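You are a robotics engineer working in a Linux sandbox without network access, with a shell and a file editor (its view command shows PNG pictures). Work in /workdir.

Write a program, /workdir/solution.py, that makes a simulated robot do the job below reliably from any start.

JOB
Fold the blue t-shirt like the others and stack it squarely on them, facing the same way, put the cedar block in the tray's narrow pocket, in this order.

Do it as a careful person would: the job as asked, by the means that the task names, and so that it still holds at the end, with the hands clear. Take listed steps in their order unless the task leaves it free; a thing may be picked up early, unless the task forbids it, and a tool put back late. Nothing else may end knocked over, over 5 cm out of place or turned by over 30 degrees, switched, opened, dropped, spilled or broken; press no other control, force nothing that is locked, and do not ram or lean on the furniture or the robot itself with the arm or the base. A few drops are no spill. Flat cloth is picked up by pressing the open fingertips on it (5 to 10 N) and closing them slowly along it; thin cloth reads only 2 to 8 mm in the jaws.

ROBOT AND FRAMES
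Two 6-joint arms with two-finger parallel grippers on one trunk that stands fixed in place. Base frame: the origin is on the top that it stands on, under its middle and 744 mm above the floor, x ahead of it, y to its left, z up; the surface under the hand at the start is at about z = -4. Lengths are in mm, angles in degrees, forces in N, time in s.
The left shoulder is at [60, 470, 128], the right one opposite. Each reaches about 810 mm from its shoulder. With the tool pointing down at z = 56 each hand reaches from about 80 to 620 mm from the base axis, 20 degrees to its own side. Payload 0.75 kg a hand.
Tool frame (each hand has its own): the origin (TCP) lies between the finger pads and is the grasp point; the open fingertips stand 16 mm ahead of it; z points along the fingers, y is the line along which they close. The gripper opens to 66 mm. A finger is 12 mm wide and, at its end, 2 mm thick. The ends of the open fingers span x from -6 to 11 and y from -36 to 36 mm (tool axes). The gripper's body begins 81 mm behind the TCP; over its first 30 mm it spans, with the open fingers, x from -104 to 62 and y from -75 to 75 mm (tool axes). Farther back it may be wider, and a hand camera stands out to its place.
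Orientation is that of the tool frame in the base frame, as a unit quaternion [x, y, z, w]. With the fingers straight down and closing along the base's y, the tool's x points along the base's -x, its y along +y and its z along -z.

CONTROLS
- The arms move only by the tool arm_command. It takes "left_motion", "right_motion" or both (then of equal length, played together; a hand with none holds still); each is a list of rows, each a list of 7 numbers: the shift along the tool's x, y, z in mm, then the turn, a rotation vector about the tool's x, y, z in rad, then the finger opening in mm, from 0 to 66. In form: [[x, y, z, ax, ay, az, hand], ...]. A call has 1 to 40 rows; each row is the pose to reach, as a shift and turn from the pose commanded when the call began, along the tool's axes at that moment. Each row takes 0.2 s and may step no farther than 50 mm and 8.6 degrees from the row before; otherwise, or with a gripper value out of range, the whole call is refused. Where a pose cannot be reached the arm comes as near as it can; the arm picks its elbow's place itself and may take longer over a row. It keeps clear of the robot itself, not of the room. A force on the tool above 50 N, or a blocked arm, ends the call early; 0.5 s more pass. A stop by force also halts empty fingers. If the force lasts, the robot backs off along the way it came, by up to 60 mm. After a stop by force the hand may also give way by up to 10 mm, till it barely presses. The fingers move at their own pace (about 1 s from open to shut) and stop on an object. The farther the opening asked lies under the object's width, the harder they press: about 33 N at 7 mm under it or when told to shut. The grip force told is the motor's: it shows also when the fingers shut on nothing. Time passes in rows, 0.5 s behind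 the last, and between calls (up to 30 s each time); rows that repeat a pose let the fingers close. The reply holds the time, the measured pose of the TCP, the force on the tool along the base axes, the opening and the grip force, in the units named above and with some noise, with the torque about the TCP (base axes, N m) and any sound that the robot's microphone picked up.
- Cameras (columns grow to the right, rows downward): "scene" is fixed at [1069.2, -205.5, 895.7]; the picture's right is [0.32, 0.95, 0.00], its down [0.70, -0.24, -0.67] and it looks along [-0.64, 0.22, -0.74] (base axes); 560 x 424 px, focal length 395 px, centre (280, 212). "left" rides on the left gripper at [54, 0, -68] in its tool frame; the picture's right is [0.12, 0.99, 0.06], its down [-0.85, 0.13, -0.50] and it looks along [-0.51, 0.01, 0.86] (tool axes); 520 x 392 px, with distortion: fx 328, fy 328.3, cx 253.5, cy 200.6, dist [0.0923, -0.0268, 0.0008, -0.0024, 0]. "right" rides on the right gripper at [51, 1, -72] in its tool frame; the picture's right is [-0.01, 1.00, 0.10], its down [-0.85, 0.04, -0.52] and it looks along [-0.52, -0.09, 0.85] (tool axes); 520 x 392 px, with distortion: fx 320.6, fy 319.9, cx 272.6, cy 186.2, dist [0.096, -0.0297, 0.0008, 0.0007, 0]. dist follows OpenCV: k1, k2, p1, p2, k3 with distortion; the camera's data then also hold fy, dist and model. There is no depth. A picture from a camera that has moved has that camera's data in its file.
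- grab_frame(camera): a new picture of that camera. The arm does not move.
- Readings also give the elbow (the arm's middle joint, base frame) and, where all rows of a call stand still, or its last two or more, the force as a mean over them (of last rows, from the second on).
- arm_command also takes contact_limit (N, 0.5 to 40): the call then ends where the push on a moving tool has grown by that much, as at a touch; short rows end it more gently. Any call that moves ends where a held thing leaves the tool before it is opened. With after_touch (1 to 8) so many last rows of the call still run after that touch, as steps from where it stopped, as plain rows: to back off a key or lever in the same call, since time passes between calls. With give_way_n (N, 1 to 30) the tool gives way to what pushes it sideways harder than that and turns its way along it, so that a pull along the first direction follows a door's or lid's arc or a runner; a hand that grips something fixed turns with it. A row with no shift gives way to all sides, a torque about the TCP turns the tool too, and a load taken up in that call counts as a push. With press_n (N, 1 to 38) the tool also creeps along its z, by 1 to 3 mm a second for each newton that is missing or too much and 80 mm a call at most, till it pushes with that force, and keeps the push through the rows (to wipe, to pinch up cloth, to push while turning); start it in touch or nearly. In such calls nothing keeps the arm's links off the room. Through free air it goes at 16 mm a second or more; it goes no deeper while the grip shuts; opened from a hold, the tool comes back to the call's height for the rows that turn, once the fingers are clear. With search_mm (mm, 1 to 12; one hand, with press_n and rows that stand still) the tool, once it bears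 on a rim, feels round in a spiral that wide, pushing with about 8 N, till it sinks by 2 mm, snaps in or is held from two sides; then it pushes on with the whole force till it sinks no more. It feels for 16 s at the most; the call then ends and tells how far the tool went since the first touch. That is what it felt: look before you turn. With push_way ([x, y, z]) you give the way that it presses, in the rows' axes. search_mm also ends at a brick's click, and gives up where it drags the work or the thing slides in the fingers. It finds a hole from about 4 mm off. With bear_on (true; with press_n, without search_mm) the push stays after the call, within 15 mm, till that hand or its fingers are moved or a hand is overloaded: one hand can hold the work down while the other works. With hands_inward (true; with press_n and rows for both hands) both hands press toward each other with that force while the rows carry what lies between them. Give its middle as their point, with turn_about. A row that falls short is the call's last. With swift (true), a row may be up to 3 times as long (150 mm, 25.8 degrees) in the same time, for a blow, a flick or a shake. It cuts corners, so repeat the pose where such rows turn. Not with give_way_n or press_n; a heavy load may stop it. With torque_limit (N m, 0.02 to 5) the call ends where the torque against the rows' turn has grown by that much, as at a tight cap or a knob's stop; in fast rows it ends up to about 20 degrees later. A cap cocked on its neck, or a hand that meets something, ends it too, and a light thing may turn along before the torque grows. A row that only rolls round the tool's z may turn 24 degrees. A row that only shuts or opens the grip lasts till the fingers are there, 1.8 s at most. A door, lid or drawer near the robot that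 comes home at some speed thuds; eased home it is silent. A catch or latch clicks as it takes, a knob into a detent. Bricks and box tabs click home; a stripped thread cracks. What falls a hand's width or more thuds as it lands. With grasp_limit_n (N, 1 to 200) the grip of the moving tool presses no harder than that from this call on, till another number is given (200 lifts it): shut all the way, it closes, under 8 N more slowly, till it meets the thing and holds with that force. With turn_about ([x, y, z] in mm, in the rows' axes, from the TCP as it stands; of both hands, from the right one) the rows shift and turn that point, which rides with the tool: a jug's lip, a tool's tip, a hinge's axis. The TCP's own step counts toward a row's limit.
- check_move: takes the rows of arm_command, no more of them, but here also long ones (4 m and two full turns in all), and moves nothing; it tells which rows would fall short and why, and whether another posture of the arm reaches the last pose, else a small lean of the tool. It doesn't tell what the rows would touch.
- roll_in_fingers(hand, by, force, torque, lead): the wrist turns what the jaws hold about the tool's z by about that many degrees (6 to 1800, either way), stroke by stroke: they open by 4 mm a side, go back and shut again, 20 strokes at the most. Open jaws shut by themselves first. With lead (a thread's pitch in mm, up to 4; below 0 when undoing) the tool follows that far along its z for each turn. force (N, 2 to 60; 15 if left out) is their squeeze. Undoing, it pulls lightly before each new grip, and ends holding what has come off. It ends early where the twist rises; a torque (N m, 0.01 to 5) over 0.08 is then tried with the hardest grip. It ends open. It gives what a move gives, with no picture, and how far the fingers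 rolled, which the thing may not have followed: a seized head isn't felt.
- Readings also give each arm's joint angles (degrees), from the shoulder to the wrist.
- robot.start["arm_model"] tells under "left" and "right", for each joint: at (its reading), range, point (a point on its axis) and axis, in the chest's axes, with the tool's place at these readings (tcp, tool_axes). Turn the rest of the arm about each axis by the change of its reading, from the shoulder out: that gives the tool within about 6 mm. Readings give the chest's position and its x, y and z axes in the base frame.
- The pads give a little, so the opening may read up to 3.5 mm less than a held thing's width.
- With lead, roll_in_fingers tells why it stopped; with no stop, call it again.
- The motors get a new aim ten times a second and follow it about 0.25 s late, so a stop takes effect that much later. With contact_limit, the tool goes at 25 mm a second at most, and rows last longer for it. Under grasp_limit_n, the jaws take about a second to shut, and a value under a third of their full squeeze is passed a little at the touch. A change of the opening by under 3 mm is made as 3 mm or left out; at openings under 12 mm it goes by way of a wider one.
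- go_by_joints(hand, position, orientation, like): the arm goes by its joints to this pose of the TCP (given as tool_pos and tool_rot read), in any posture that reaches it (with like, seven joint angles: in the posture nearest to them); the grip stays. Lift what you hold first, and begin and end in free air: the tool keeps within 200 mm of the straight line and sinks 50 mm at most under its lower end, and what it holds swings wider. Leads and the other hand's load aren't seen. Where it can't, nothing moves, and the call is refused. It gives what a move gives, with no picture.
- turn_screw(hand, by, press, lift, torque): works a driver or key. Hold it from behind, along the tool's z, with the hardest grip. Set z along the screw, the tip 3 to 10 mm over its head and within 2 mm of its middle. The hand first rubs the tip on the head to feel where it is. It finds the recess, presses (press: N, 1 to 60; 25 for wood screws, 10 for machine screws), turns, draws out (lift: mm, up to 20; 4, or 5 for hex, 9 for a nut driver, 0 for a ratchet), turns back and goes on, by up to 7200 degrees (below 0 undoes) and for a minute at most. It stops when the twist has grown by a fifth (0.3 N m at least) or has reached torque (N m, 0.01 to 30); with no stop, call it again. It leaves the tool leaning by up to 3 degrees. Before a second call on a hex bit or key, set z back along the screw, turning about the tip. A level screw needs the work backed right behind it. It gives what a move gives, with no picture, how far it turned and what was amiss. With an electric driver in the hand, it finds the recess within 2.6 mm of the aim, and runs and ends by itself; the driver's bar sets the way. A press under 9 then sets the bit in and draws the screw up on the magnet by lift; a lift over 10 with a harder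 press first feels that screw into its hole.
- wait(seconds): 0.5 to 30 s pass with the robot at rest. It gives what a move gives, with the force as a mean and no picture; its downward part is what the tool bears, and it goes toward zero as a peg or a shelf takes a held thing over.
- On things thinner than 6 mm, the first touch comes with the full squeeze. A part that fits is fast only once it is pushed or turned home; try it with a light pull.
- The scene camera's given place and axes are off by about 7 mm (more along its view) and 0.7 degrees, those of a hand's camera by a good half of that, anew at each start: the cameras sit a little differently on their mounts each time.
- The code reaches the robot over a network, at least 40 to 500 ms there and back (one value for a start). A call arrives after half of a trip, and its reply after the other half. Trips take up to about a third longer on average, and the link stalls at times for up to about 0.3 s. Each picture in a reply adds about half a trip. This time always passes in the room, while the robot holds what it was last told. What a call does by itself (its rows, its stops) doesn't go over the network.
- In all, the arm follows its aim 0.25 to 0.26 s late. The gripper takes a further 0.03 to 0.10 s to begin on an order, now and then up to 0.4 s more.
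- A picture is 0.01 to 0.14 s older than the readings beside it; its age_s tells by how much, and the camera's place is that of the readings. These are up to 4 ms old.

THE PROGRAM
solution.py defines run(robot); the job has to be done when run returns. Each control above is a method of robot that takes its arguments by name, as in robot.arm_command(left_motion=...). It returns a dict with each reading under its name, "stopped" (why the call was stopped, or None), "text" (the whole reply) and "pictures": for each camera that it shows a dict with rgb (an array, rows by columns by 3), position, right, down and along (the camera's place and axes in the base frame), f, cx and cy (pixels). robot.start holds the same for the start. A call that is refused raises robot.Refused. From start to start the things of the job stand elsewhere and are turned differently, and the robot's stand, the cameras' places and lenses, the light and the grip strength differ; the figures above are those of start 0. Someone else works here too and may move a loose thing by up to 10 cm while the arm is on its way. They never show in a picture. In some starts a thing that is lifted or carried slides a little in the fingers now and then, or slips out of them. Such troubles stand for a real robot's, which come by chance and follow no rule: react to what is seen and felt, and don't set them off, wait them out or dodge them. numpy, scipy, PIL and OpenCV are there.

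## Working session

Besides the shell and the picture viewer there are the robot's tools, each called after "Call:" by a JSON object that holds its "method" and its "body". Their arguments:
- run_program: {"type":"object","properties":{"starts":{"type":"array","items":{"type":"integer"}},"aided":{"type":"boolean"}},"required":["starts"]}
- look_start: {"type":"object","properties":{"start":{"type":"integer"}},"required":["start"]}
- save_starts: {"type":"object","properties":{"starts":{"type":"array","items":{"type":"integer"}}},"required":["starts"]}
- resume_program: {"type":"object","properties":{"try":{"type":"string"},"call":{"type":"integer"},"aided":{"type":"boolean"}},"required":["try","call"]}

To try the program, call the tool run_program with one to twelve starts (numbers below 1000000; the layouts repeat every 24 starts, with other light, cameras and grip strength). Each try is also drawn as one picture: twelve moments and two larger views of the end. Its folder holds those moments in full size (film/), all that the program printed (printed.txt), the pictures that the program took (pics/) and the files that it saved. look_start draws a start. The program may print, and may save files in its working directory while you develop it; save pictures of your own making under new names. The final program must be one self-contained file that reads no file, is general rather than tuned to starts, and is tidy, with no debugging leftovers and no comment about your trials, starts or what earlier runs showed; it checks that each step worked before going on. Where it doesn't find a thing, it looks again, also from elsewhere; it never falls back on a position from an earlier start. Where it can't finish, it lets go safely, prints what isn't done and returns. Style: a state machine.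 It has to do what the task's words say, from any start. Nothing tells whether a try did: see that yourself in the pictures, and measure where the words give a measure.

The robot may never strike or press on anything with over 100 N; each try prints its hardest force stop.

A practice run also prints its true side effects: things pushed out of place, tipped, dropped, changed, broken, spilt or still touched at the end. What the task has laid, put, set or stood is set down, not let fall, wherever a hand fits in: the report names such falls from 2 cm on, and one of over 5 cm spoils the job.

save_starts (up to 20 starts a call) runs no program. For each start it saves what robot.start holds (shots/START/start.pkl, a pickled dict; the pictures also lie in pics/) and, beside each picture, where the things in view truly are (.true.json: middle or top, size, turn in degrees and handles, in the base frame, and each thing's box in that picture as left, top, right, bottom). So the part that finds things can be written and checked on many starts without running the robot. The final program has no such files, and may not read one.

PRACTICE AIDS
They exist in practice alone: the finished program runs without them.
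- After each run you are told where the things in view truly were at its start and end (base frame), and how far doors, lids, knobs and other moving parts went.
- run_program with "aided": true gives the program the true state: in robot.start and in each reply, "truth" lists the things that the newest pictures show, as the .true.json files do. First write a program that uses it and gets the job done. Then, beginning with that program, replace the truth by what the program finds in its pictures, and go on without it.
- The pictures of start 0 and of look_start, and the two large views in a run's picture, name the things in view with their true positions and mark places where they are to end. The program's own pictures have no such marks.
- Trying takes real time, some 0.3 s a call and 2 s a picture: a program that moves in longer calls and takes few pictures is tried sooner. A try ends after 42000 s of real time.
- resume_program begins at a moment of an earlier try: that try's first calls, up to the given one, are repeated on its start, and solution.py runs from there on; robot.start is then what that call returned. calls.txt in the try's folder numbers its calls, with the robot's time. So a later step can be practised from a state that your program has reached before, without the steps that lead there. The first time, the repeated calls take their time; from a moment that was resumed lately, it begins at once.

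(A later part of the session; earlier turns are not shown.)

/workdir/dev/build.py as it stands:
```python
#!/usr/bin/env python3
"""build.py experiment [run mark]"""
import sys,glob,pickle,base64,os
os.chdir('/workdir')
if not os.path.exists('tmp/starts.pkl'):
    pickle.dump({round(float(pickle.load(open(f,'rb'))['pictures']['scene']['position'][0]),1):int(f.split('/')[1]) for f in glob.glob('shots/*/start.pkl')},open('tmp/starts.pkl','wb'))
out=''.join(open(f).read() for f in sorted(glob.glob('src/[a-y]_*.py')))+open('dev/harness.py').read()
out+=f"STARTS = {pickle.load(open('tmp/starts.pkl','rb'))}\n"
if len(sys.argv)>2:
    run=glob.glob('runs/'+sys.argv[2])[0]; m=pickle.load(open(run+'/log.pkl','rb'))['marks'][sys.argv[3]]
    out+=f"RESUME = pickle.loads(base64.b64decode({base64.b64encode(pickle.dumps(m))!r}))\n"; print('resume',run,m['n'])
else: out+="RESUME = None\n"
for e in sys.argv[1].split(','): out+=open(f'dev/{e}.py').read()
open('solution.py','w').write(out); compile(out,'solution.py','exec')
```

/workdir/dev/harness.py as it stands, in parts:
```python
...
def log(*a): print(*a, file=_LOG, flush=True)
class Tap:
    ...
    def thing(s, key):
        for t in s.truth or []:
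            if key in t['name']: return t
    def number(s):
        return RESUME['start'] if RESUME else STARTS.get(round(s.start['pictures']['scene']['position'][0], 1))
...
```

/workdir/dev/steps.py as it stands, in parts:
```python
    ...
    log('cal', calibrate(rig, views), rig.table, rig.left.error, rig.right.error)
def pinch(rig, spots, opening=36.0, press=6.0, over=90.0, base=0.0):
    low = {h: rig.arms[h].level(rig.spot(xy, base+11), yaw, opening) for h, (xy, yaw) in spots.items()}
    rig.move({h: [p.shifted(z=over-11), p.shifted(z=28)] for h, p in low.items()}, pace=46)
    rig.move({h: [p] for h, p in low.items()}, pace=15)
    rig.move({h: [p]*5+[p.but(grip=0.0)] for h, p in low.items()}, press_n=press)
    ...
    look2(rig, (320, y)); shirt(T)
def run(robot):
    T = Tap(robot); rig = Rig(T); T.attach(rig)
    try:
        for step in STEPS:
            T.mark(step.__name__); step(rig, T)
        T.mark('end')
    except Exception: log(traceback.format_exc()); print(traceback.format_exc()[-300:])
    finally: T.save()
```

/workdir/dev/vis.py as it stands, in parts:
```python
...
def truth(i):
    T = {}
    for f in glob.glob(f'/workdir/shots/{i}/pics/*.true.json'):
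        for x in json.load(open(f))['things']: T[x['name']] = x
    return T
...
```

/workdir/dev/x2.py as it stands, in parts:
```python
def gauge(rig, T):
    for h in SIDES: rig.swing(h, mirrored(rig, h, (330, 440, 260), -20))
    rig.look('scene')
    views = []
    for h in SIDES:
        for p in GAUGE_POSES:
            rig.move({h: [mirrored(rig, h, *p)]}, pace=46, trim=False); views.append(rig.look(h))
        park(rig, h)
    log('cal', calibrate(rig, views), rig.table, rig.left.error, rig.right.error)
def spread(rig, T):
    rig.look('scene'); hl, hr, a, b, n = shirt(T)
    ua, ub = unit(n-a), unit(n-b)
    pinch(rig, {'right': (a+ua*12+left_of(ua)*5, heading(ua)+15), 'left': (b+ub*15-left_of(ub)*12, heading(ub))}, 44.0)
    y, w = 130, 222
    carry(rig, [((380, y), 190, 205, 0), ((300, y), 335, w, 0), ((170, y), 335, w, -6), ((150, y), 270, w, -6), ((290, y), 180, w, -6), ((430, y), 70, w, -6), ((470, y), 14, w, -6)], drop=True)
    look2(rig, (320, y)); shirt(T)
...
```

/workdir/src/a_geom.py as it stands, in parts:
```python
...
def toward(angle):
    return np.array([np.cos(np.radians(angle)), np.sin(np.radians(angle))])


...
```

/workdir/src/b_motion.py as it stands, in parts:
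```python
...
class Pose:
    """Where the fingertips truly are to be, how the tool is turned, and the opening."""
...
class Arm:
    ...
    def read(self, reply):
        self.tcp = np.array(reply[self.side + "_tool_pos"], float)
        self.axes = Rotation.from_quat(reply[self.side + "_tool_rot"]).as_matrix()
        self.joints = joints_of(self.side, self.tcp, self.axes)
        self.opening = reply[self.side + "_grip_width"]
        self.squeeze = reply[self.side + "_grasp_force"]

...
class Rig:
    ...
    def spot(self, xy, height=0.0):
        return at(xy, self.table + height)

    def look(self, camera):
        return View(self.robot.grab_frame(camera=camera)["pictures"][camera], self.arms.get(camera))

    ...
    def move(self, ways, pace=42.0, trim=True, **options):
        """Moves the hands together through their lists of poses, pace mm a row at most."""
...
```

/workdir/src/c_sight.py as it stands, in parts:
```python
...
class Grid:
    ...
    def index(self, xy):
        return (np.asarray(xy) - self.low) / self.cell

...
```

```bash
cd /workdir && cat dev/core.py dev/tops.py dev/crops.py dev/sheet.py dev/fake.py; ls runs/013_start0 runs/013_start0/film; python3 dev/tops.py '013*' 'spread,relay,sides' 3 10
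```

```text
import glob
for f in sorted(glob.glob('/workdir/src/[a-y]_*.py')): exec(compile(open(f).read(), f, 'exec'))
import pickle, types, os, sys
sys.path.insert(0, '/workdir/dev'); import vis
np.set_printoptions(precision=1, suppress=True, linewidth=190)
def load(run):
    """rig stub and views of a dev run"""
    L = pickle.load(open(run+'/log.pkl', 'rb')); arms = {}
    for h in SIDES:
        a = arms[h] = Arm.__new__(Arm); a.side = h; a.hidden = False
        for m in L['marks'].values(): a.hidden = m['arms'][h].get('hidden', False); a.wood = m['arms'][h].get('wood')
        if a.wood is None and L['views']: a.wood = np.median([tint(v['picture']['rgb'])[0][20:130,160:360] for v in L['views'] if v['camera'] == h and v['label'] == 'gauge'],axis=(0,1,2))
        G = [v['picture']['rgb'].max(2) for v in L['views'] if v['camera'] == h and v['label'] == 'gauge']
        if G and a.hidden is False: b = blur(np.percentile(G, 80, axis=0), 1.0); a.hidden = grown(b < .5*np.percentile(b, 80), 5)
    V = []
    for v in L['views']:
        a = arms.get(v['camera'])
        if a: vars(a).update(v['arm'])
        w = View(v['picture'], a); w.label, w.n, w.camera, w.truth = v['label'], v['n'], v['camera'], {t['name']: t for t in v['truth'] or []}; V.append(w)
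    rig = Rig.__new__(Rig); rig.arms = arms; rig.left, rig.right = arms.values(); rig.table = L['views'][-1]['table'] if V else 0
    return rig, V, L
def runs(g): return sum([sorted(glob.glob('/workdir/runs/'+x), key=lambda r: (r.split('_start')[0], int(r.split('_start')[1]))) for x in g.split(',')], [])
def mosaic(views, grid, z):
    acc = 0; W = 1e-6
    for v in views:
        w = ndimage.distance_transform_edt(np.pad(~(v.arm.hidden if v.arm else np.zeros(v.rgb.shape[:2], bool)), 1))[1:-1, 1:-1]
        im, w = v.from_above(grid, z, v.rgb*190/np.percentile(v.rgb, 92), np.minimum(w, 15))
        w = w/((grid.xy-v.position[:2])**2).sum(2).clip(1e4)**3*1e18; acc = acc+im*w[..., None]; W = W+w
    return np.ascontiguousarray(np.clip(acc/W[..., None], 0, 255).astype(np.uint8)[..., ::-1])
def px(grid, p): return np.round(grid.index(np.asarray(p)[..., :2])[..., ::-1]).astype(np.int32)
def dot(im, grid, p, c=(0, 0, 255), r=3): cv2.circle(im, tuple(map(int, px(grid, p))), r, c, -1)
def line(im, grid, P, c=(0, 255, 255), closed=True): cv2.polylines(im, [px(grid, P)], closed, c)
def text(im, t, row=0): cv2.putText(im, str(t), (4, 16+16*row), 0, 0.5, (0, 0, 0), 3); cv2.putText(im, str(t), (4, 16+16*row), 0, 0.5, (0, 255, 255), 1)
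def show(ims, n, f='v'): cv2.imwrite(f'/workdir/tmp/{f}.png', vis.grid(ims, n))
"""tops.py runs labels cell columns"""
from core import *
ims=[]; cell=float(sys.argv[3])
for run in runs(sys.argv[1]):
    rig,V,L=load(run)
    for lab in sys.argv[2].split(','):
        W=[v for v in V if v.label==lab.rstrip('<') and v.arm]
        W=W[:3] if lab.endswith('<') else W[-2:]
        if not W: continue
        try: o=find_shirt(rig,W)
        except Trouble: continue
        c=(o.points.min(0)+o.points.max(0))/2; R=float(sys.argv[5]) if len(sys.argv)>5 else 260
        g=Grid(c-R,c+R,cell); im=mosaic(W,g,rig.table+4); line(im,g,o.rim)
        t=W[-1].truth.get('blue whale t-shirt')
        if t:
            for p in t['own_corners']+[t['neck']]: dot(im,g,p,r=2)
        text(im,run.split('start')[1]+' '+lab); ims.append(im)
show(ims,int(sys.argv[4]))
"""crops.py runs labels [size] [columns] [slice]: scene pictures cropped round the shirt"""
from core import *
ims=[]; S=int(sys.argv[3]) if len(sys.argv)>3 else 280
for run in runs(sys.argv[1]):
    rig,V,L=load(run); W=[v for v in V if v.label in sys.argv[2].split(',') and not v.arm]
    if len(sys.argv)>5: W=[W[int(i)] for i in sys.argv[5].split(',') if int(i)<len(W)]
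    for v in W:
        t=v.truth.get('blue whale t-shirt'); c=np.array(t['centre']) if t else np.array([330,50,50.])
        u=v.pixels(c); r=290*v.lens[0,0]/length(c-v.position); k=S/2/r
        im=cv2.warpAffine(v.rgb[...,::-1].astype(np.uint8),np.array([[k,0,S/2-k*u[0]],[0,k,S/2-k*u[1]]]),(S,S),flags=cv2.INTER_CUBIC)
        text(im,f"{run.split('start')[1]} {v.label} {v.n}"); ims.append(im)
show(ims,int(sys.argv[4]) if len(sys.argv)>4 else 1700//S)
"""sheet.py runglob cams slice scale [columns]"""
import sys,glob,cv2,os
sys.path.insert(0,'/workdir/dev')
from vis import grid
ims=[]; sc=float(sys.argv[4]) if len(sys.argv)>4 else 1
for run in sum([sorted(glob.glob('/workdir/runs/'+g)) for g in sys.argv[1].split(',')],[]):
    fs=[f for f in sorted(glob.glob(run+"/pics/*.png")) if "/000_" not in f]
    if sys.argv[2]!='all': fs=[f for f in fs if any(c in os.path.basename(f) for c in sys.argv[2].split(','))]
    try: fs=eval('fs['+sys.argv[3]+']') if ':' in sys.argv[3] else [fs[int(i)] for i in sys.argv[3].split(',')]
    except IndexError: continue
    for f in fs:
        im=cv2.resize(cv2.imread(f),None,fx=sc,fy=sc,interpolation=cv2.INTER_AREA if sc<1 else cv2.INTER_CUBIC); cv2.putText(im,run.split('start')[-1]+' '+os.path.basename(f)[:-4],(4,16),0,0.5,(0,255,255),1); ims.append(im)
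cv2.imwrite('/workdir/tmp/v.png',grid(ims,int(sys.argv[5]) if len(sys.argv)>5 else min(len(ims),max(1,int(1700/(560*sc))))))
"""dry run of solution.py against an ideal arm"""
import sys,pickle,os,numpy as np
from scipy.spatial.transform import Rotation as Rot
os.makedirs('/workdir/tmp/dry',exist_ok=True); os.chdir('/workdir/tmp/dry')
sys.path.insert(0,'/workdir'); import solution as S
class Fake:
    class Refused(Exception): pass
    def __init__(s,n):
        sys.path.insert(0,'/workdir/dev'); import vis
        s.start=pickle.load(open(f'/workdir/shots/{n}/start.pkl','rb')); s.start['truth']=list(vis.truth(n).values()); s.cur=dict(s.start)
    def grab_frame(s,camera): return s.start
    def go_by_joints(s,hand,position,orientation,like):
        s.cur[hand+'_tool_pos']=position; s.cur[hand+'_tool_rot']=orientation; return dict(s.cur)
    def arm_command(s,**kw):
        for h in('left','right'):
            rows=kw.get(h+'_motion')
            if not rows: continue
            p=np.array(s.cur[h+'_tool_pos']); R=Rot.from_quat(s.cur[h+'_tool_rot']); prev=np.zeros(7)
            for r in np.array(rows):
                assert np.linalg.norm(r[:3]-prev[:3])<=50 and np.degrees((Rot.from_rotvec(prev[3:6]).inv()*Rot.from_rotvec(r[3:6])).magnitude())<=8.6; prev=r
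                q=S.joints_of(h,p+R.apply(r[:3]),(R*Rot.from_rotvec(r[3:6])).as_matrix())
                if abs(q[5])>172 or abs(q[3])>100 or q[4]<10 or q[1]>69: print('limit',h,np.round(q),np.round(p+R.apply(r[:3])))
            s.cur[h+'_tool_pos']=p+R.apply(r[:3]); s.cur[h+'_tool_rot']=(R*Rot.from_rotvec(r[3:6])).as_quat(); s.cur[h+'_grip_width']=max(r[6],3); n=len(rows)
        s.cur['time']=round(s.cur['time']+.5+.2*n,1)
        return dict(s.cur)
S.calibrate=lambda *a:0
for n in sys.argv[1:]: print(n); S.run(Fake(int(n)))
runs/013_start0:
calls.txt
dev.txt
film
film.png
log.pkl
pics
printed.txt
solution.py

runs/013_start0/film:
00_0s.png
01_14s.png
02_33s.png
03_58s.png
04_81s.png
05_88s.png
06_98s.png
07_114s.png
08_127s.png
09_141s.png
10_156s.png
11_165s.png
```

View /workdir/start0/pics/000_scene.png

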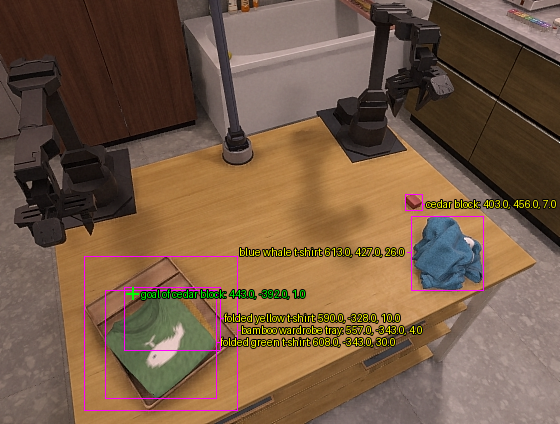

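```bash
cd /workdir && python3 dev/tops.py '013*' 'spread,relay,sides' 2 6; cat runs/013_start0/dev.txt | cut -c1-260 | tail -70
```

```text
    r [ 317.2 -101.1  288.5] d=[-2.8 -1.1  1.9] yaw=90 lean=[2. 2.] F=[-1.4, -2.5, -4.1] w=66.0 g=0.1
    truth {'centre': [405.0, 89.0, 6.0], 'corners': [[493.0, 351.0, 0.0], [203.0, 219.0, 7.0], [227.0, -75.0, 5.0], [458.0, -113.0, 18.0]], 'top_z': 40.0, 'own_corners': [[204.0, 214.0, -3.0], [227.0, -75.0, 5.0], [443.0, -88.0, -3.0], [500.0, 343.0, 0.0]], 'l
== relay 68
    truth {'centre': [405.0, 89.0, 6.0], 'corners': [[493.0, 351.0, 0.0], [203.0, 219.0, 7.0], [227.0, -75.0, 5.0], [458.0, -113.0, 18.0]], 'top_z': 40.0, 'own_corners': [[204.0, 214.0, -3.0], [227.0, -75.0, 5.0], [443.0, -88.0, -3.0], [500.0, 343.0, 0.0]], 'l
[70] relay rows=9 t=100.2 real=416   
    l [217.1 198.   37.3] d=[ 1.9 -0.8  1.8] yaw=-85 lean=[0. 0.] F=[0.8, -0.6, 2.7] w=36.0 g=0.0
    r [235.4 -59.2  35.2] d=[-0.3 -1.  -0.4] yaw=95 lean=[0. 0.] F=[0.9, 0.5, 2.2] w=36.3 g=0.1
[71] relay rows=2 t=101.2 real=420   
    l [215.3 199.6   6.5] d=[ 0.1  0.7 -1. ] yaw=-85 lean=[0. 0.] F=[1.0, 0.3, 2.6] w=36.0 g=0.1
    r [237.  -56.4   7.1] d=[ 1.3  1.9 -0.4] yaw=95 lean=[0. 0.] F=[1.4, 1.3, 2.1] w=36.3 g=0.2
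[72] relay rows=6 t=103.6 real=449 {'press_n': 6.0}  
    l [216.2 197.8  -1.4] d=[ 0.9 -1.  -8.9] yaw=-85 lean=[0. 0.] F=[1.7, -1.0, 7.5] w=2.5 g=32.7
    r [238.6 -56.9  -3. ] d=[  2.9   1.4 -10.5] yaw=95 lean=[0. 0.] F=[0.2, -0.5, 9.9] w=2.5 g=32.7
[73] relay rows=15 t=107.3 real=495   
    l [536.9 159.8 381.4] d=[-3.1 -0.1 -0.2] yaw=-90 lean=[ 39. -25.] F=[-6.6, 4.9, -6.4] w=2.2 g=33.1
    r [540.6 -98.9 380.9] d=[ 0.6  0.9 -0.6] yaw=90 lean=[42. 32.] F=[-8.4, -5.6, -6.9] w=2.5 g=33.2
    truth {'centre': [563.0, 25.0, 175.0], 'corners': [[631.0, -160.0, 70.0], [596.0, 175.0, 38.0], [534.0, 173.0, 379.0], [542.0, -126.0, 377.0]], 'top_z': 396.0, 'own_corners': [[540.0, 167.0, 376.0], [539.0, -110.0, 381.0], [623.0, -157.0, 59.0], [558.0, 11
[75] relay rows=19 t=112.2 real=558   
    l [149.8 237.1  93.4] d=[-0.2 -2.7  4.9] yaw=-90 lean=[0. 0.] F=[-1.0, -0.1, -3.3] w=36.3 g=0.1
    r [144.8 -19.9  87.2] d=[-5.2 -0.1 -1.3] yaw=90 lean=[0. 0.] F=[0.5, -1.1, -3.2] w=35.6 g=0.0
[76] relay rows=7 t=114.3 real=560   
    l [317.9 320.2 288.4] d=[-2.1  0.2  1.9] yaw=-90 lean=[0. 0.] F=[-3.9, 2.0, -3.5] w=65.7 g=0.0
    r [ 319.  -139.7  290.7] d=[-1.   0.3  4.1] yaw=90 lean=[0. 0.] F=[-5.1, -5.4, -4.7] w=66.0 g=0.1
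    truth {'centre': [365.0, 85.0, 4.0], 'corners': [[505.0, 216.0, 13.0], [156.0, 259.0, 4.0], [149.0, -43.0, -2.0], [463.0, -137.0, 1.0]], 'top_z': 38.0, 'own_corners': [[161.0, 253.0, -2.0], [147.0, -38.0, 7.0], [466.0, -127.0, 11.0], [451.0, 147.0, -3.0]],
== sides 79
    truth {'centre': [365.0, 85.0, 4.0], 'corners': [[505.0, 216.0, 13.0], [156.0, 259.0, 4.0], [149.0, -43.0, -2.0], [463.0, -137.0, 1.0]], 'top_z': 38.0, 'own_corners': [[161.0, 253.0, -2.0], [147.0, -38.0, 7.0], [466.0, -127.0, 11.0], [451.0, 147.0, -3.0]],
[83] sides rows=15 t=119.5 real=573   
    l [155.   34.8  36.5] d=[-2.9 -0.2  0.9] yaw=-6 lean=[0. 0.] F=[0.1, -1.6, 2.9] w=36.6 g=0.1
    r [515.6  -4.   36. ] d=[2.8 0.4 0.5] yaw=4 lean=[32.  2.] F=[-6.5, -9.0, 0.0] w=35.0 g=0.0
[84] sides rows=2 t=120.5 real=584   
    l [155.6  34.    8.3] d=[-2.3 -1.   0.8] yaw=-6 lean=[0. 0.] F=[-0.8, -0.3, 2.1] w=36.6 g=0.1
    r [514.1  -3.6   7.3] d=[ 1.3  0.7 -0.3] yaw=4 lean=[32.  2.] F=[0.3, 0.9, 3.3] w=35.0 g=0.1
[85] sides rows=6 t=127.1 real=692 {'press_n': 6.0}  
    l [157.1  32.5  -1.6] d=[-0.8 -2.5 -9.2] yaw=-6 lean=[0. 0.] F=[0.1, 0.3, 7.9] w=5.6 g=4.8
    r [517.2   1.3   5. ] d=[ 4.5  5.7 -2.5] yaw=4 lean=[32.  2.] F=[-3.2, -2.3, 8.5] w=3.4 g=33.0
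half 182.78511089668197 361.57022179336394
[86] sides rows=14 t=130.5 real=746   
    l [ 99.5 186.2 285.1] d=[3.6 0.5 3.6] yaw=-50 lean=[0. 0.] F=[0.4, -5.4, 4.1] w=5.0 g=4.0
    r [328.7 -92.  313.3] d=[-2.2  2.3 -3.2] yaw=-50 lean=[ 7. 10.] F=[5.1, 6.3, 3.7] w=3.4 g=32.8
    truth {'centre': [234.0, 24.0, 187.0], 'corners': [[353.0, -111.0, 174.0], [105.0, 209.0, 69.0], [84.0, 175.0, 230.0], [341.0, -129.0, 170.0]], 'top_z': 329.0, 'own_corners': [[100.0, 201.0, 66.0], [92.0, 178.0, 224.0], [274.0, -90.0, 212.0], [275.0, -33.0
[88] sides rows=7 t=132.7 real=779   
    l [268.1 330.7 103.8] d=[2.1 2.3 2.2] yaw=-50 lean=[0. 0.] F=[0.5, 0.0, 2.2] w=5.0 g=4.1
    r [506.4  55.7 135.8] d=[-2.9  0.2 -0.7] yaw=-50 lean=[26. 30.] F=[-7.6, -8.5, -2.4] w=3.4 g=32.2
    truth {'centre': [366.0, 134.0, 40.0], 'corners': [[524.0, 58.0, 118.0], [263.0, 340.0, 96.0], [151.0, 249.0, -3.0], [267.0, -50.0, 2.0]], 'top_z': 147.0, 'own_corners': [[151.0, 249.0, -3.0], [252.0, 314.0, 44.0], [449.0, 39.0, 34.0], [277.0, -50.0, 3.0]]
[90] sides rows=11 t=135.6 real=831   
    l [ 98.3 185.6  77.8] d=[ 2.4 -0.1  1.3] yaw=-50 lean=[27. 22.] F=[-0.1, -0.4, -2.5] w=23.9 g=0.2
    r [ 318.  -106.7   72.6] d=[-0.7 -2.1 -4. ] yaw=-50 lean=[27. 22.] F=[2.2, 4.1, -1.2] w=24.2 g=0.1
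[91] sides rows=20 t=140.3 real=835   
    l [303.6 329.5 289.6] d=[ 3.6 -0.5  3.1] yaw=-90 lean=[0. 0.] F=[-4.8, 1.8, -3.6] w=66.0 g=0.1
    r [ 297.2 -130.6  286.1] d=[-2.8 -0.6 -0.4] yaw=90 lean=[0. 0.] F=[-5.0, -6.3, -5.3] w=64.2 g=0.1
    truth {'centre': [310.0, 88.0, 4.0], 'corners': [[491.0, -31.0, 9.0], [218.0, 315.0, -3.0], [125.0, 224.0, 12.0], [354.0, -88.0, 10.0]], 'top_z': 24.0, 'own_corners': [[150.0, 248.0, -3.0], [178.0, 256.0, 3.0], [419.0, 9.0, 1.0], [277.0, -52.0, 2.0]], 'lie
== stack 94
    truth {'centre': [310.0, 88.0, 4.0], 'corners': [[491.0, -31.0, 9.0], [218.0, 315.0, -3.0], [125.0, 224.0, 12.0], [354.0, -88.0, 10.0]], 'top_z': 24.0, 'own_corners': [[150.0, 248.0, -3.0], [178.0, 256.0, 3.0], [419.0, 9.0, 1.0], [277.0, -52.0, 2.0]], 'lie
[98] stack rows=10 t=143.9 real=841   
    l [330.5 440.3 259.9] d=[0.5 0.3 3.4] yaw=-20 lean=[0. 0.] F=[0.5, -0.1, 3.0] w=66.0 g=0.1
[99] stack rows=10 t=146.5 real=843   
    r [301.  109.5  35.8] d=[-0.4  1.   0.3] yaw=41 lean=[14. 12.] F=[-1.6, -5.5, 0.5] w=44.3 g=0.1
[100] stack rows=2 t=147.5 real=851   
    r [301.1 108.8   6.4] d=[-0.3  0.2 -1.2] yaw=41 lean=[14. 12.] F=[-1.6, -2.6, 1.4] w=44.3 g=0.0
[101] stack rows=6 t=154.2 real=987 {'press_n': 8.0}  
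    r [305.6 115.2   2.8] d=[ 4.2  6.6 -4.7] yaw=41 lean=[14. 12.] F=[-4.1, -9.6, 9.8] w=4.3 g=7.9
[102] stack rows=7 t=156.2 real=1022   
    r [303.5 110.6 278.9] d=[ 2.1  2.1 -7.7] yaw=41 lean=[16. 39.] F=[-0.5, 0.1, -3.5] w=3.7 g=5.7
    truth {'centre': [308.0, 111.0, 145.0], 'corners': [[392.0, 71.0, 59.0], [362.0, 172.0, 114.0], [248.0, 195.0, 71.0], [293.0, 14.0, 90.0]], 'top_z': 293.0, 'own_corners': [[282.0, 205.0, 42.0], [272.0, 133.0, 69.0], [297.0, 94.0, 66.0], [288.0, 113.0, 0.0]
[104] stack rows=16 t=160.2 real=1080   
    r [ 486.2 -374.5  279.6] d=[ 1.7 -0.1 -2. ] yaw=-67 lean=[0. 0.] F=[-8.6, -2.4, -5.9] w=3.7 g=5.9
[106] stack rows=18 t=164.6 real=1154   
    r [ 639.  -307.9  290.3] d=[ 2.7  2.  -6.3] yaw=-67 lean=[36. 10.] F=[-0.4, 0.3, -2.8] w=66.0 g=0.1
    truth {'centre': [543.0, -343.0, 58.0], 'corners': [[606.0, -416.0, 48.0], [636.0, -264.0, 55.0], [440.0, -312.0, 53.0], [481.0, -453.0, 42.0]], 'top_z': 98.0, 'own_corners': [[542.0, -343.0, 41.0], [533.0, -319.0, 40.0], [458.0, -310.0, 24.0], [456.0, -32
== end 108
```

View /workdir/tmp/v.png

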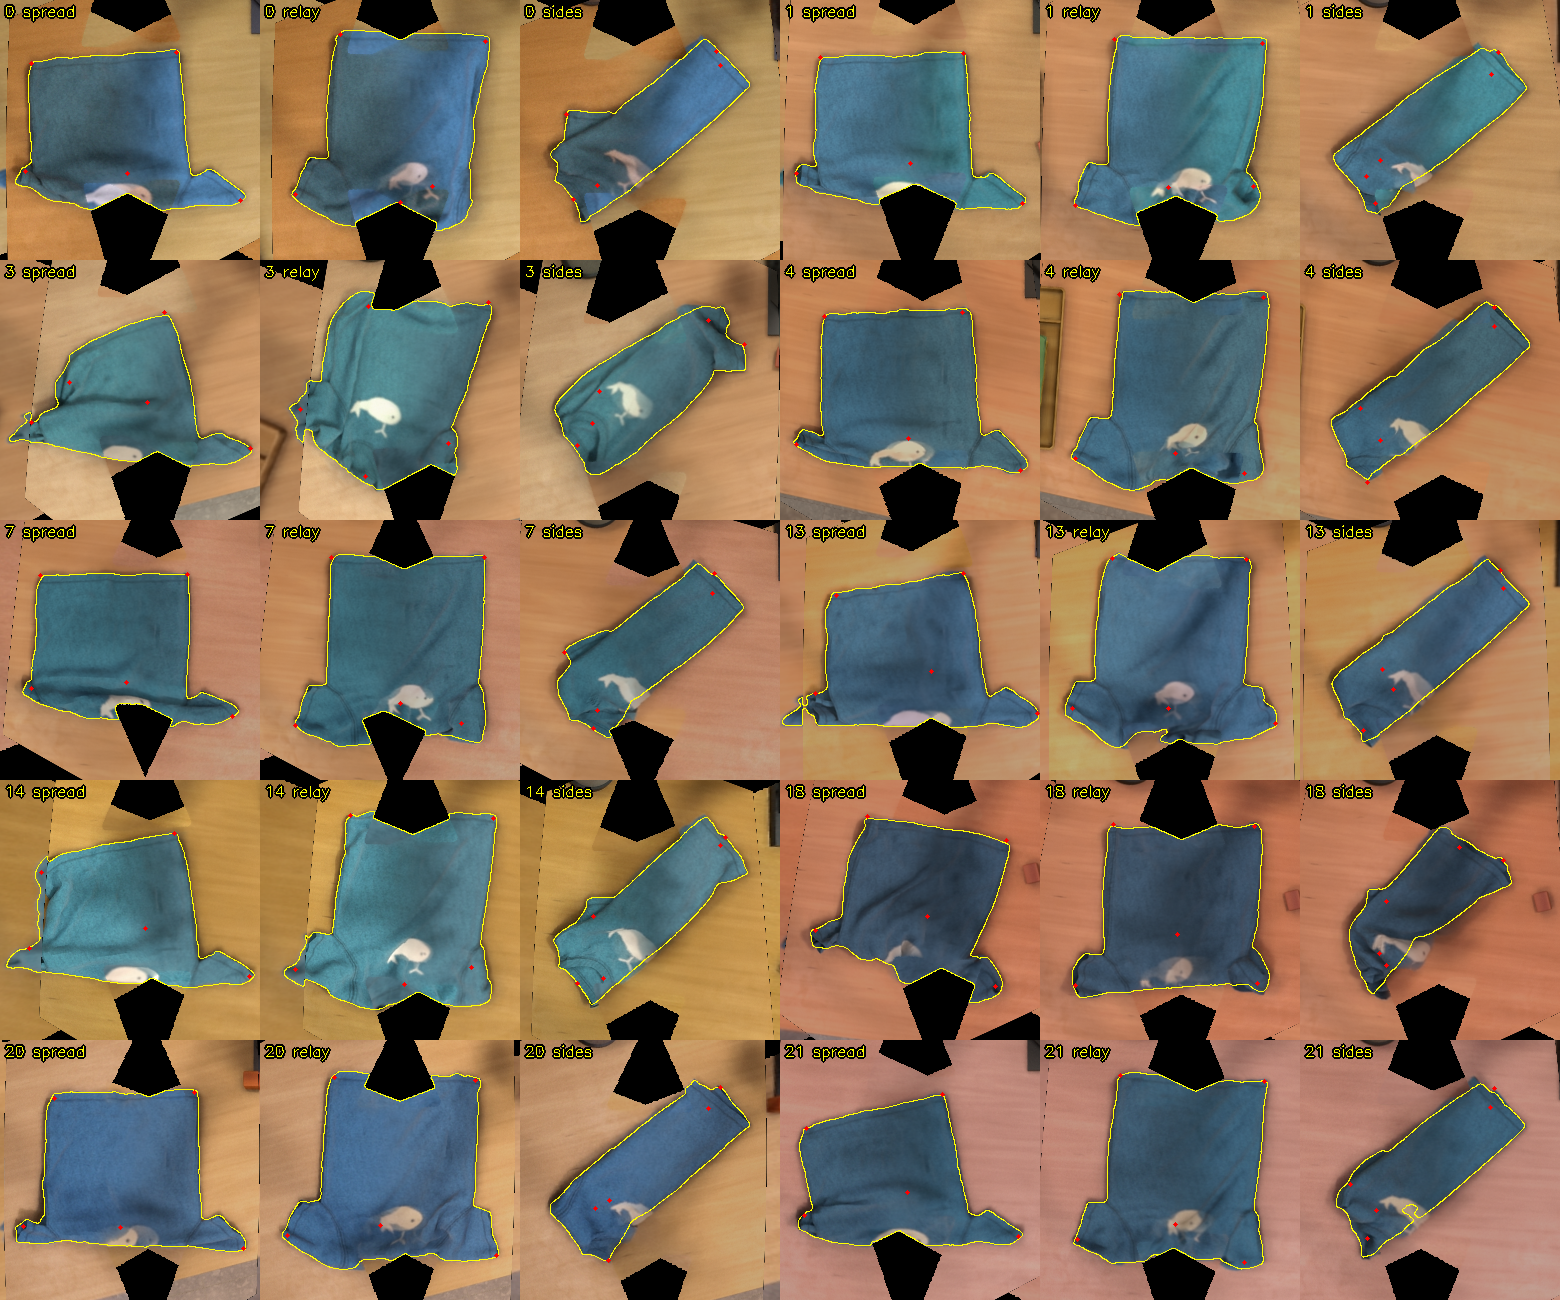

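```bash
cd /workdir && cat > tmp/t1.py <<'E'
import sys; sys.path.insert(0,'dev')
from core import *
for n in range(24):
    t=vis.truth(n)
    if n==0:
        for k,v in t.items(): print({a:b for a,b in v.items() if a!='box'})
    tr=t.get('bamboo wardrobe tray'); print(n, tr and (tr.get('centre'),tr.get('size'),tr.get('yaw')), [k for k in t if not any(s in k for s in ('tray','blue','cedar','pocket'))])
E
python3 tmp/t1.py; python3 dev/sheet.py '013*' right -1: 0.75 4
```

```text
{'name': 'blue whale t-shirt', 'centre': [613.0, 427.0, 26.0], 'corners': [[708.0, 471.0, -3.0], [519.0, 508.0, 14.0], [524.0, 409.0, 70.0], [679.0, 319.0, -3.0]], 'top_z': 96.0, 'own_corners': [[581.0, 417.0, 4.0], [606.0, 409.0, -3.0], [667.0, 338.0, -3.0], [591.0, 528.0, -3.0]], 'lies_open': 0.21, 'neck': [658.0, 442.0, -3.0]}
{'name': 'cedar block', 'centre': [403.0, 456.0, 7.0], 'size': [42.0, 31.0, 23.0], 'yaw': -170.0, 'tilt': 0, 'foot_top_z': [-4.0, 19.0]}
{'name': "tray's narrow pocket", 'top': [443.0, -392.0, 1.0], 'size': [223.0, 56.0], 'yaw': 113.0}
{'name': 'bamboo wardrobe tray', 'centre': [557.0, -343.0, 4.0], 'size': [239.0, 319.0, 16.0], 'yaw': 113.0, 'tilt': 0, 'foot_top_z': [-4.0, 11.0]}
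{'name': 'folded green t-shirt', 'centre': [608.0, -343.0, 30.0], 'corners': [[741.0, -351.0, 26.0], [676.0, -228.0, 30.0], [488.0, -300.0, 37.0], [572.0, -466.0, 32.0]], 'top_z': 41.0}
{'name': 'folded yellow t-shirt', 'centre': [590.0, -328.0, 10.0], 'corners': [[719.0, -347.0, 12.0], [666.0, -220.0, 12.0], [475.0, -276.0, 17.0], [545.0, -445.0, 17.0]], 'top_z': 21.0}
0 ([557.0, -343.0, 4.0], [239.0, 319.0, 16.0], 113.0) ['folded green t-shirt', 'folded yellow t-shirt']
1 ([361.0, -322.0, 2.0], [241.0, 322.0, 16.0], 88.0) ['folded green t-shirt', 'folded yellow t-shirt']
2 None []
3 ([495.0, -333.0, 0.0], [235.0, 313.0, 16.0], 67.0) ['folded green t-shirt', 'folded yellow t-shirt']
4 ([288.0, -279.0, 4.0], [238.0, 317.0, 16.0], 86.0) ['folded green t-shirt', 'folded yellow t-shirt']
5 ([401.0, -358.0, 6.0], [224.0, 299.0, 15.0], 52.0) ['folded green t-shirt', 'folded yellow t-shirt']
6 ([499.0, -227.0, 5.0], [252.0, 336.0, 17.0], 106.0) ['folded green t-shirt', 'folded yellow t-shirt']
7 None []
8 ([462.0, -345.0, 3.0], [245.0, 327.0, 16.0], 80.0) ['folded green t-shirt', 'folded yellow t-shirt']
9 ([364.0, -339.0, 1.0], [249.0, 331.0, 17.0], 92.0) ['folded green t-shirt', 'folded yellow t-shirt']
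10 ([422.0, -379.0, -2.0], [235.0, 314.0, 16.0], 113.0) ['folded green t-shirt', 'folded yellow t-shirt']
11 None []
12 None []
13 ([580.0, -376.0, 1.0], [227.0, 303.0, 15.0], 71.0) ['folded green t-shirt', 'folded yellow t-shirt']
14 None []
15 None []
16 ([402.0, -356.0, 6.0], [248.0, 331.0, 17.0], 94.0) ['folded green t-shirt', 'folded yellow t-shirt']
17 ([415.0, -427.0, 8.0], [252.0, 335.0, 17.0], 78.0) ['folded green t-shirt', 'folded yellow t-shirt']
18 None []
19 ([404.0, -427.0, 6.0], [246.0, 328.0, 16.0], 113.0) ['folded green t-shirt', 'folded yellow t-shirt']
20 ([430.0, -399.0, 6.0], [237.0, 316.0, 16.0], 102.0) ['folded green t-shirt', 'folded yellow t-shirt']
21 None []
22 ([523.0, -243.0, 2.0], [227.0, 302.0, 15.0], 84.0) ['folded green t-shirt', 'folded yellow t-shirt']
23 ([396.0, -376.0, 0.0], [249.0, 331.0, 17.0], 122.0) ['folded green t-shirt', 'folded yellow t-shirt']
```

View /workdir/tmp/v.png

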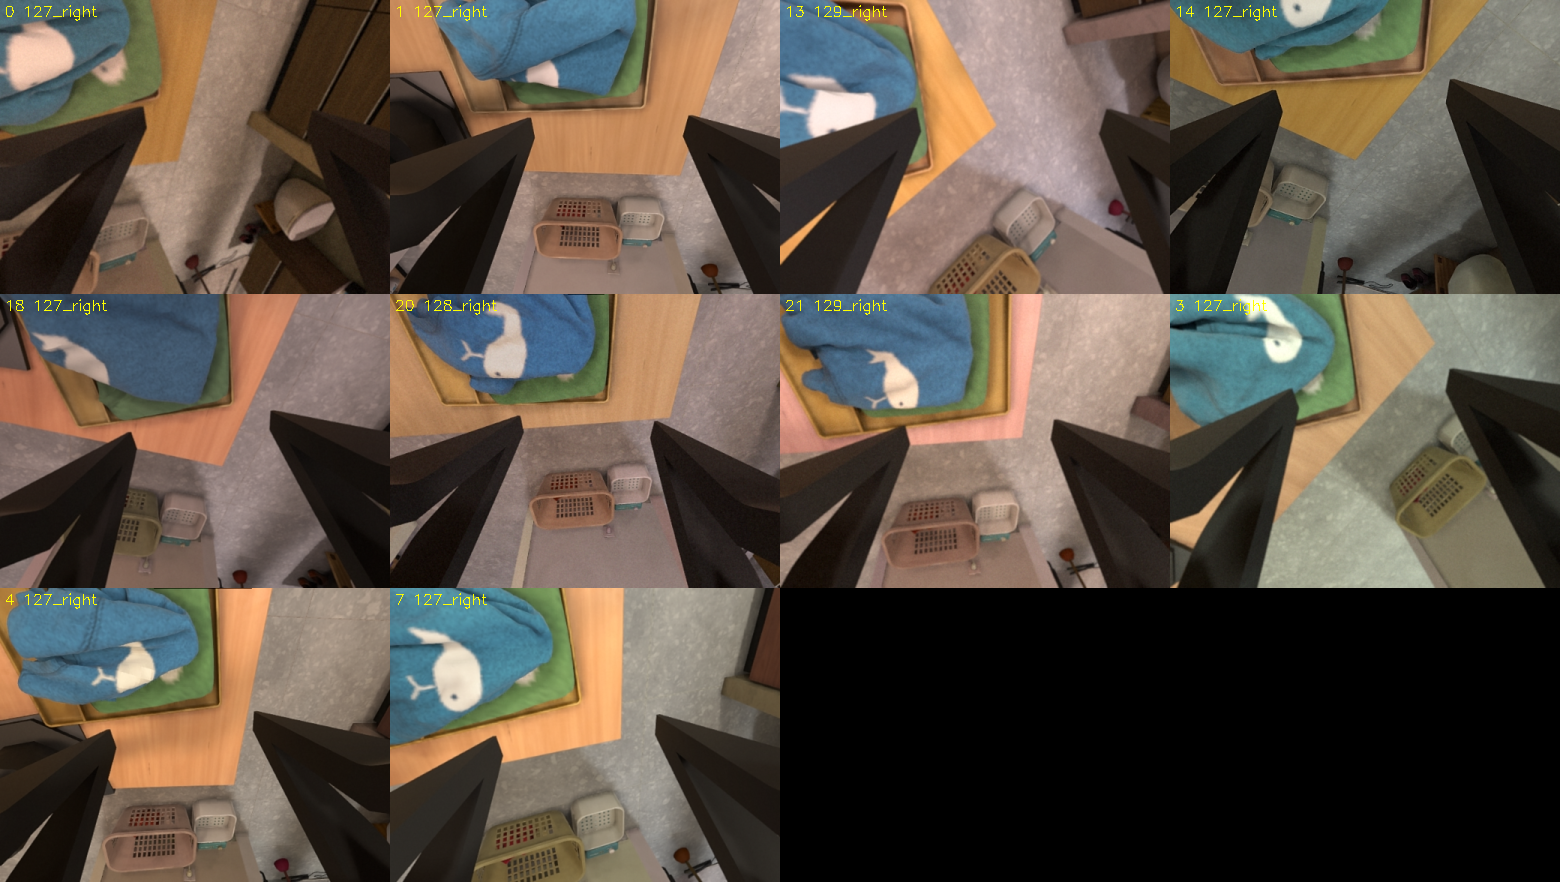

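```bash
cd /workdir && python3 - <<'E'
s=open('dev/steps.py').read()
x=open('dev/x2.py').read()
g=x[:x.index('def spread')]
a=s.index('def gauge'); b=s.index('def pinch')
s=s[:a]+g+s[b:]
a=s.index('def spread'); b=s.index('def run(')
s=s[:a]+s[b:]
open('dev/steps.py','w').write(s)
E
cat > dev/x3.py <<'E'
def tray(T):
    t = T.thing('bamboo'); g = T.thing('green'); log('    tray', t and (t['centre'], t['yaw'], t['tilt']), g and (g['centre'], g['corners']))
    return np.array(t['centre'][:2]), t['yaw']-90, t['size']
def over(rig, c):
    for yaw, z in ((0, 330), (90, 300)):
        rig.move({'right': [Pose(rig.spot(c-toward(yaw)*np.array(170), z), yaw, 66.0)]}, pace=46); rig.look('right')
def slide(rig, T):
    g = [t for t in T.start['truth']+T.truth if 'pocket' in t['name']]
    c = np.array(g[0]['top'][:2])+toward(g[0]['yaw']-90)*120 if g else np.array([430., -370])
    for yaw, z, off in ((0, 330, 60), (60, 300, 100), (-50, 300, 100)):
        rig.move({'right': [Pose(rig.spot(c-toward(yaw)*off, z), yaw, 66.0)]}, pace=46); rig.look('right')
    c, A, size = tray(T); k = T.number() % 3
    if k == 0: rel, dy, w0, w1 = np.array([-size[1]/2+4, 30]), 90, 30.0, 0.0
    if k == 1: rel, dy, w0, w1 = np.array([-size[1]/2+35, 30]), 90, 20.0, 66.0
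    if k == 2: rel, dy, w0, w1 = np.array([-10, size[0]/2-4]), 0, 24.0, 0.0
    P = lambda c, A, z, w: Pose(rig.spot(c+toward(A)*rel[0]+toward(A+90)*rel[1], z), A+dy, w)
    rig.move({'right': [P(c, A, 110, w0), P(c, A, 30, w0)]}); rig.look('right')
    rig.move({'right': [P(c, A, 7, w0)]}, pace=15)
    rig.move({'right': [P(c, A, 7, w1)]}); rig.look('right')
    d = np.array([330., -170])
    rig.move({'right': [P(c+(d-c)*s, A*(1-s), 8, w1) for s in np.linspace(0.1, 1, 10)]}, pace=25); rig.look('scene'); tray(T)
    rig.move({'right': [P(c+(d-c)*s, A*(1-s), 8, w1) for s in np.linspace(0.9, 0, 10)]}, pace=25)
    rig.move({'right': [P(c, A, 8, w0), P(c, A, 110, w0), Pose(rig.spot(c-[80, 0], 320), 0, 66.0)]}); rig.look('right'); tray(T)
STEPS = [gauge, slide]
E
python3 dev/build.py steps,x3 && python3 dev/fake.py 0 1 5
```

```text
0
1
5
```

Call:
{"method": "run_program", "body": {"starts": [0,1,5,9,13,23], "aided": true}}

```text
start 0: the program ran to its end; ended at 85 s after 61 calls; force stops 0; side effects: none; picture: runs/014_start0/film.png
truly, at the start (base frame, mm): blue whale t-shirt middle [613.0, 427.0, 26.0], its own corners (two of the hem, then the upper outer ends) [[581.0, 417.0, 4.0], [606.0, 409.0, -3.0], [667.0, 338.0, -3.0], [591.0, 528.0, -3.0]], the middle of its top edge [658.0, 442.0, -3.0], 21% lying open; cedar block middle [403.0, 456.0, 7.0], turned -170.0 degrees; tray's narrow pocket top [443.0, -392.0, 1.0], turned 113.0 degrees; bamboo wardrobe tray middle [557.0, -343.0, 4.0], turned 113.0 degrees; folded green t-shirt middle [608.0, -343.0, 30.0]; folded yellow t-shirt middle [590.0, -328.0, 10.0]
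truly, at the end (base frame, mm): blue whale t-shirt middle [613.0, 427.0, 26.0], its own corners (two of the hem, then the upper outer ends) [[581.0, 417.0, 4.0], [606.0, 409.0, -3.0], [667.0, 338.0, -3.0], [591.0, 528.0, -3.0]], the middle of its top edge [658.0, 442.0, -3.0], 21% lying open; cedar block middle [403.0, 456.0, 7.0], turned -170.0 degrees; tray's narrow pocket top [437.0, -378.0, 1.0], turned 118.0 degrees; folded green t-shirt middle [600.0, -317.0, 29.0]; folded yellow t-shirt middle [580.0, -303.0, 10.0]; bamboo wardrobe tray middle [547.0, -321.0, 4.0], turned 118.0 degrees

start 1: the program ran to its end; ended at 80 s after 61 calls; force stops 0; side effects: none; picture: runs/014_start1/film.png
truly, at the start (base frame, mm): blue whale t-shirt middle [586.0, 343.0, 25.0], its own corners (two of the hem, then the upper outer ends) [[553.0, 335.0, 3.0], [578.0, 326.0, -4.0], [637.0, 253.0, -5.0], [567.0, 445.0, -4.0]], the middle of its top edge [631.0, 357.0, -4.0], 21% lying open; cedar block middle [399.0, 393.0, 6.0], turned -162.0 degrees; tray's narrow pocket top [235.0, -319.0, -1.0], turned 88.0 degrees; folded green t-shirt middle [395.0, -324.0, 29.0]; folded yellow t-shirt middle [397.0, -322.0, 9.0]; bamboo wardrobe tray middle [361.0, -322.0, 2.0], turned 88.0 degrees
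truly, at the end (base frame, mm): blue whale t-shirt middle [586.0, 343.0, 25.0], its own corners (two of the hem, then the upper outer ends) [[553.0, 335.0, 3.0], [578.0, 326.0, -4.0], [637.0, 253.0, -5.0], [567.0, 445.0, -4.0]], the middle of its top edge [631.0, 357.0, -4.0], 21% lying open; cedar block middle [399.0, 393.0, 6.0], turned -162.0 degrees; tray's narrow pocket top [229.0, -315.0, -1.0], turned 88.0 degrees; folded green t-shirt middle [389.0, -322.0, 29.0]; folded yellow t-shirt middle [391.0, -319.0, 9.0]; bamboo wardrobe tray middle [355.0, -320.0, 2.0], turned 88.0 degrees

start 5: the program ran to its end; ended at 104 s after 61 calls; force stops 0; side effects: none; picture: runs/014_start5/film.png
truly, at the start (base frame, mm): blue whale t-shirt middle [446.0, 331.0, 29.0], its own corners (two of the hem, then the upper outer ends) [[418.0, 311.0, 7.0], [445.0, 312.0, 0.0], [525.0, 263.0, 0.0], [394.0, 420.0, 0.0]], the middle of its top edge [484.0, 359.0, 0.0], 21% lying open; cedar block middle [347.0, 244.0, 9.0], turned -105.0 degrees; tray's narrow pocket top [310.0, -286.0, 3.0], turned 52.0 degrees; bamboo wardrobe tray middle [401.0, -358.0, 6.0], turned 52.0 degrees; folded green t-shirt middle [423.0, -377.0, 33.0]; folded yellow t-shirt middle [426.0, -376.0, 13.0]
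truly, at the end (base frame, mm): blue whale t-shirt middle [446.0, 331.0, 29.0], its own corners (two of the hem, then the upper outer ends) [[418.0, 311.0, 7.0], [445.0, 312.0, 0.0], [525.0, 263.0, 0.0], [394.0, 420.0, 0.0]], the middle of its top edge [484.0, 359.0, 0.0], 21% lying open; cedar block middle [347.0, 244.0, 9.0], turned -105.0 degrees; tray's narrow pocket top [307.0, -282.0, 3.0], turned 52.0 degrees; folded green t-shirt middle [422.0, -370.0, 32.0]; folded yellow t-shirt middle [425.0, -369.0, 13.0]; bamboo wardrobe tray middle [398.0, -354.0, 6.0], turned 52.0 degrees

start 9: the program ran to its end; ended at 92 s after 61 calls; force stops 0; side effects: none; picture: runs/014_start9/film.png
truly, at the start (base frame, mm): blue whale t-shirt middle [418.0, 425.0, 23.0], its own corners (two of the hem, then the upper outer ends) [[387.0, 411.0, 1.0], [413.0, 406.0, -6.0], [482.0, 343.0, -6.0], [384.0, 522.0, -6.0]], the middle of its top edge [460.0, 445.0, -6.0], 22% lying open; cedar block middle [249.0, 303.0, 5.0], turned 10.0 degrees; tray's narrow pocket top [234.0, -342.0, -2.0], turned 92.0 degrees; folded green t-shirt middle [399.0, -339.0, 27.0]; folded yellow t-shirt middle [401.0, -336.0, 8.0]; bamboo wardrobe tray middle [364.0, -339.0, 1.0], turned 92.0 degrees
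truly, at the end (base frame, mm): blue whale t-shirt middle [418.0, 425.0, 23.0], its own corners (two of the hem, then the upper outer ends) [[387.0, 411.0, 1.0], [413.0, 406.0, -6.0], [482.0, 343.0, -6.0], [384.0, 522.0, -6.0]], the middle of its top edge [460.0, 445.0, -6.0], 22% lying open; cedar block middle [249.0, 303.0, 5.0], turned 10.0 degrees; tray's narrow pocket top [230.0, -337.0, -2.0], turned 96.0 degrees; folded green t-shirt middle [394.0, -321.0, 27.0]; folded yellow t-shirt middle [396.0, -318.0, 8.0]; bamboo wardrobe tray middle [359.0, -323.0, 1.0], turned 96.0 degrees

start 13: the program ran to its end; ended at 103 s after 61 calls; force stops 0; side effects: none; picture: runs/014_start13/film.png
truly, at the start (base frame, mm): blue whale t-shirt middle [484.0, 461.0, 24.0], its own corners (two of the hem, then the upper outer ends) [[453.0, 447.0, 2.0], [479.0, 443.0, -5.0], [549.0, 380.0, -5.0], [449.0, 559.0, -5.0]], the middle of its top edge [526.0, 482.0, -5.0], 21% lying open; cedar block middle [335.0, 424.0, 5.0], turned 54.0 degrees; tray's narrow pocket top [468.0, -338.0, -2.0], turned 71.0 degrees; folded green t-shirt middle [610.0, -388.0, 28.0]; bamboo wardrobe tray middle [580.0, -376.0, 1.0], turned 71.0 degrees; folded yellow t-shirt middle [613.0, -386.0, 8.0]
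truly, at the end (base frame, mm): blue whale t-shirt middle [484.0, 461.0, 24.0], its own corners (two of the hem, then the upper outer ends) [[453.0, 447.0, 2.0], [479.0, 443.0, -5.0], [549.0, 380.0, -5.0], [449.0, 559.0, -5.0]], the middle of its top edge [526.0, 482.0, -5.0], 21% lying open; cedar block middle [335.0, 424.0, 5.0], turned 54.0 degrees; tray's narrow pocket top [462.0, -326.0, -2.0], turned 73.0 degrees; folded green t-shirt middle [603.0, -374.0, 28.0]; folded yellow t-shirt middle [606.0, -372.0, 8.0]; bamboo wardrobe tray middle [575.0, -360.0, 1.0], turned 73.0 degrees

start 23: the program ran to its end; ended at 76 s after 61 calls; force stops 0; side effects: none; picture: runs/014_start23/film.png
truly, at the start (base frame, mm): blue whale t-shirt middle [274.0, 418.0, 22.0], its own corners (two of the hem, then the upper outer ends) [[241.0, 410.0, 0.0], [266.0, 401.0, -7.0], [323.0, 327.0, -7.0], [258.0, 521.0, -6.0]], the middle of its top edge [320.0, 431.0, -6.0], 21% lying open; cedar block middle [162.0, 358.0, 3.0], turned 141.0 degrees; tray's narrow pocket top [286.0, -444.0, -3.0], turned 122.0 degrees; folded green t-shirt middle [426.0, -358.0, 27.0]; bamboo wardrobe tray middle [396.0, -376.0, 0.0], turned 122.0 degrees; folded yellow t-shirt middle [427.0, -355.0, 7.0]
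truly, at the end (base frame, mm): blue whale t-shirt middle [274.0, 418.0, 22.0], its own corners (two of the hem, then the upper outer ends) [[241.0, 410.0, 0.0], [266.0, 401.0, -7.0], [323.0, 327.0, -7.0], [258.0, 521.0, -6.0]], the middle of its top edge [320.0, 431.0, -6.0], 21% lying open; tray's narrow pocket top [282.0, -437.0, -3.0], turned 122.0 degrees; folded green t-shirt middle [420.0, -350.0, 27.0]; folded yellow t-shirt middle [421.0, -346.0, 7.0]; bamboo wardrobe tray middle [392.0, -369.0, 0.0], turned 122.0 degrees
```

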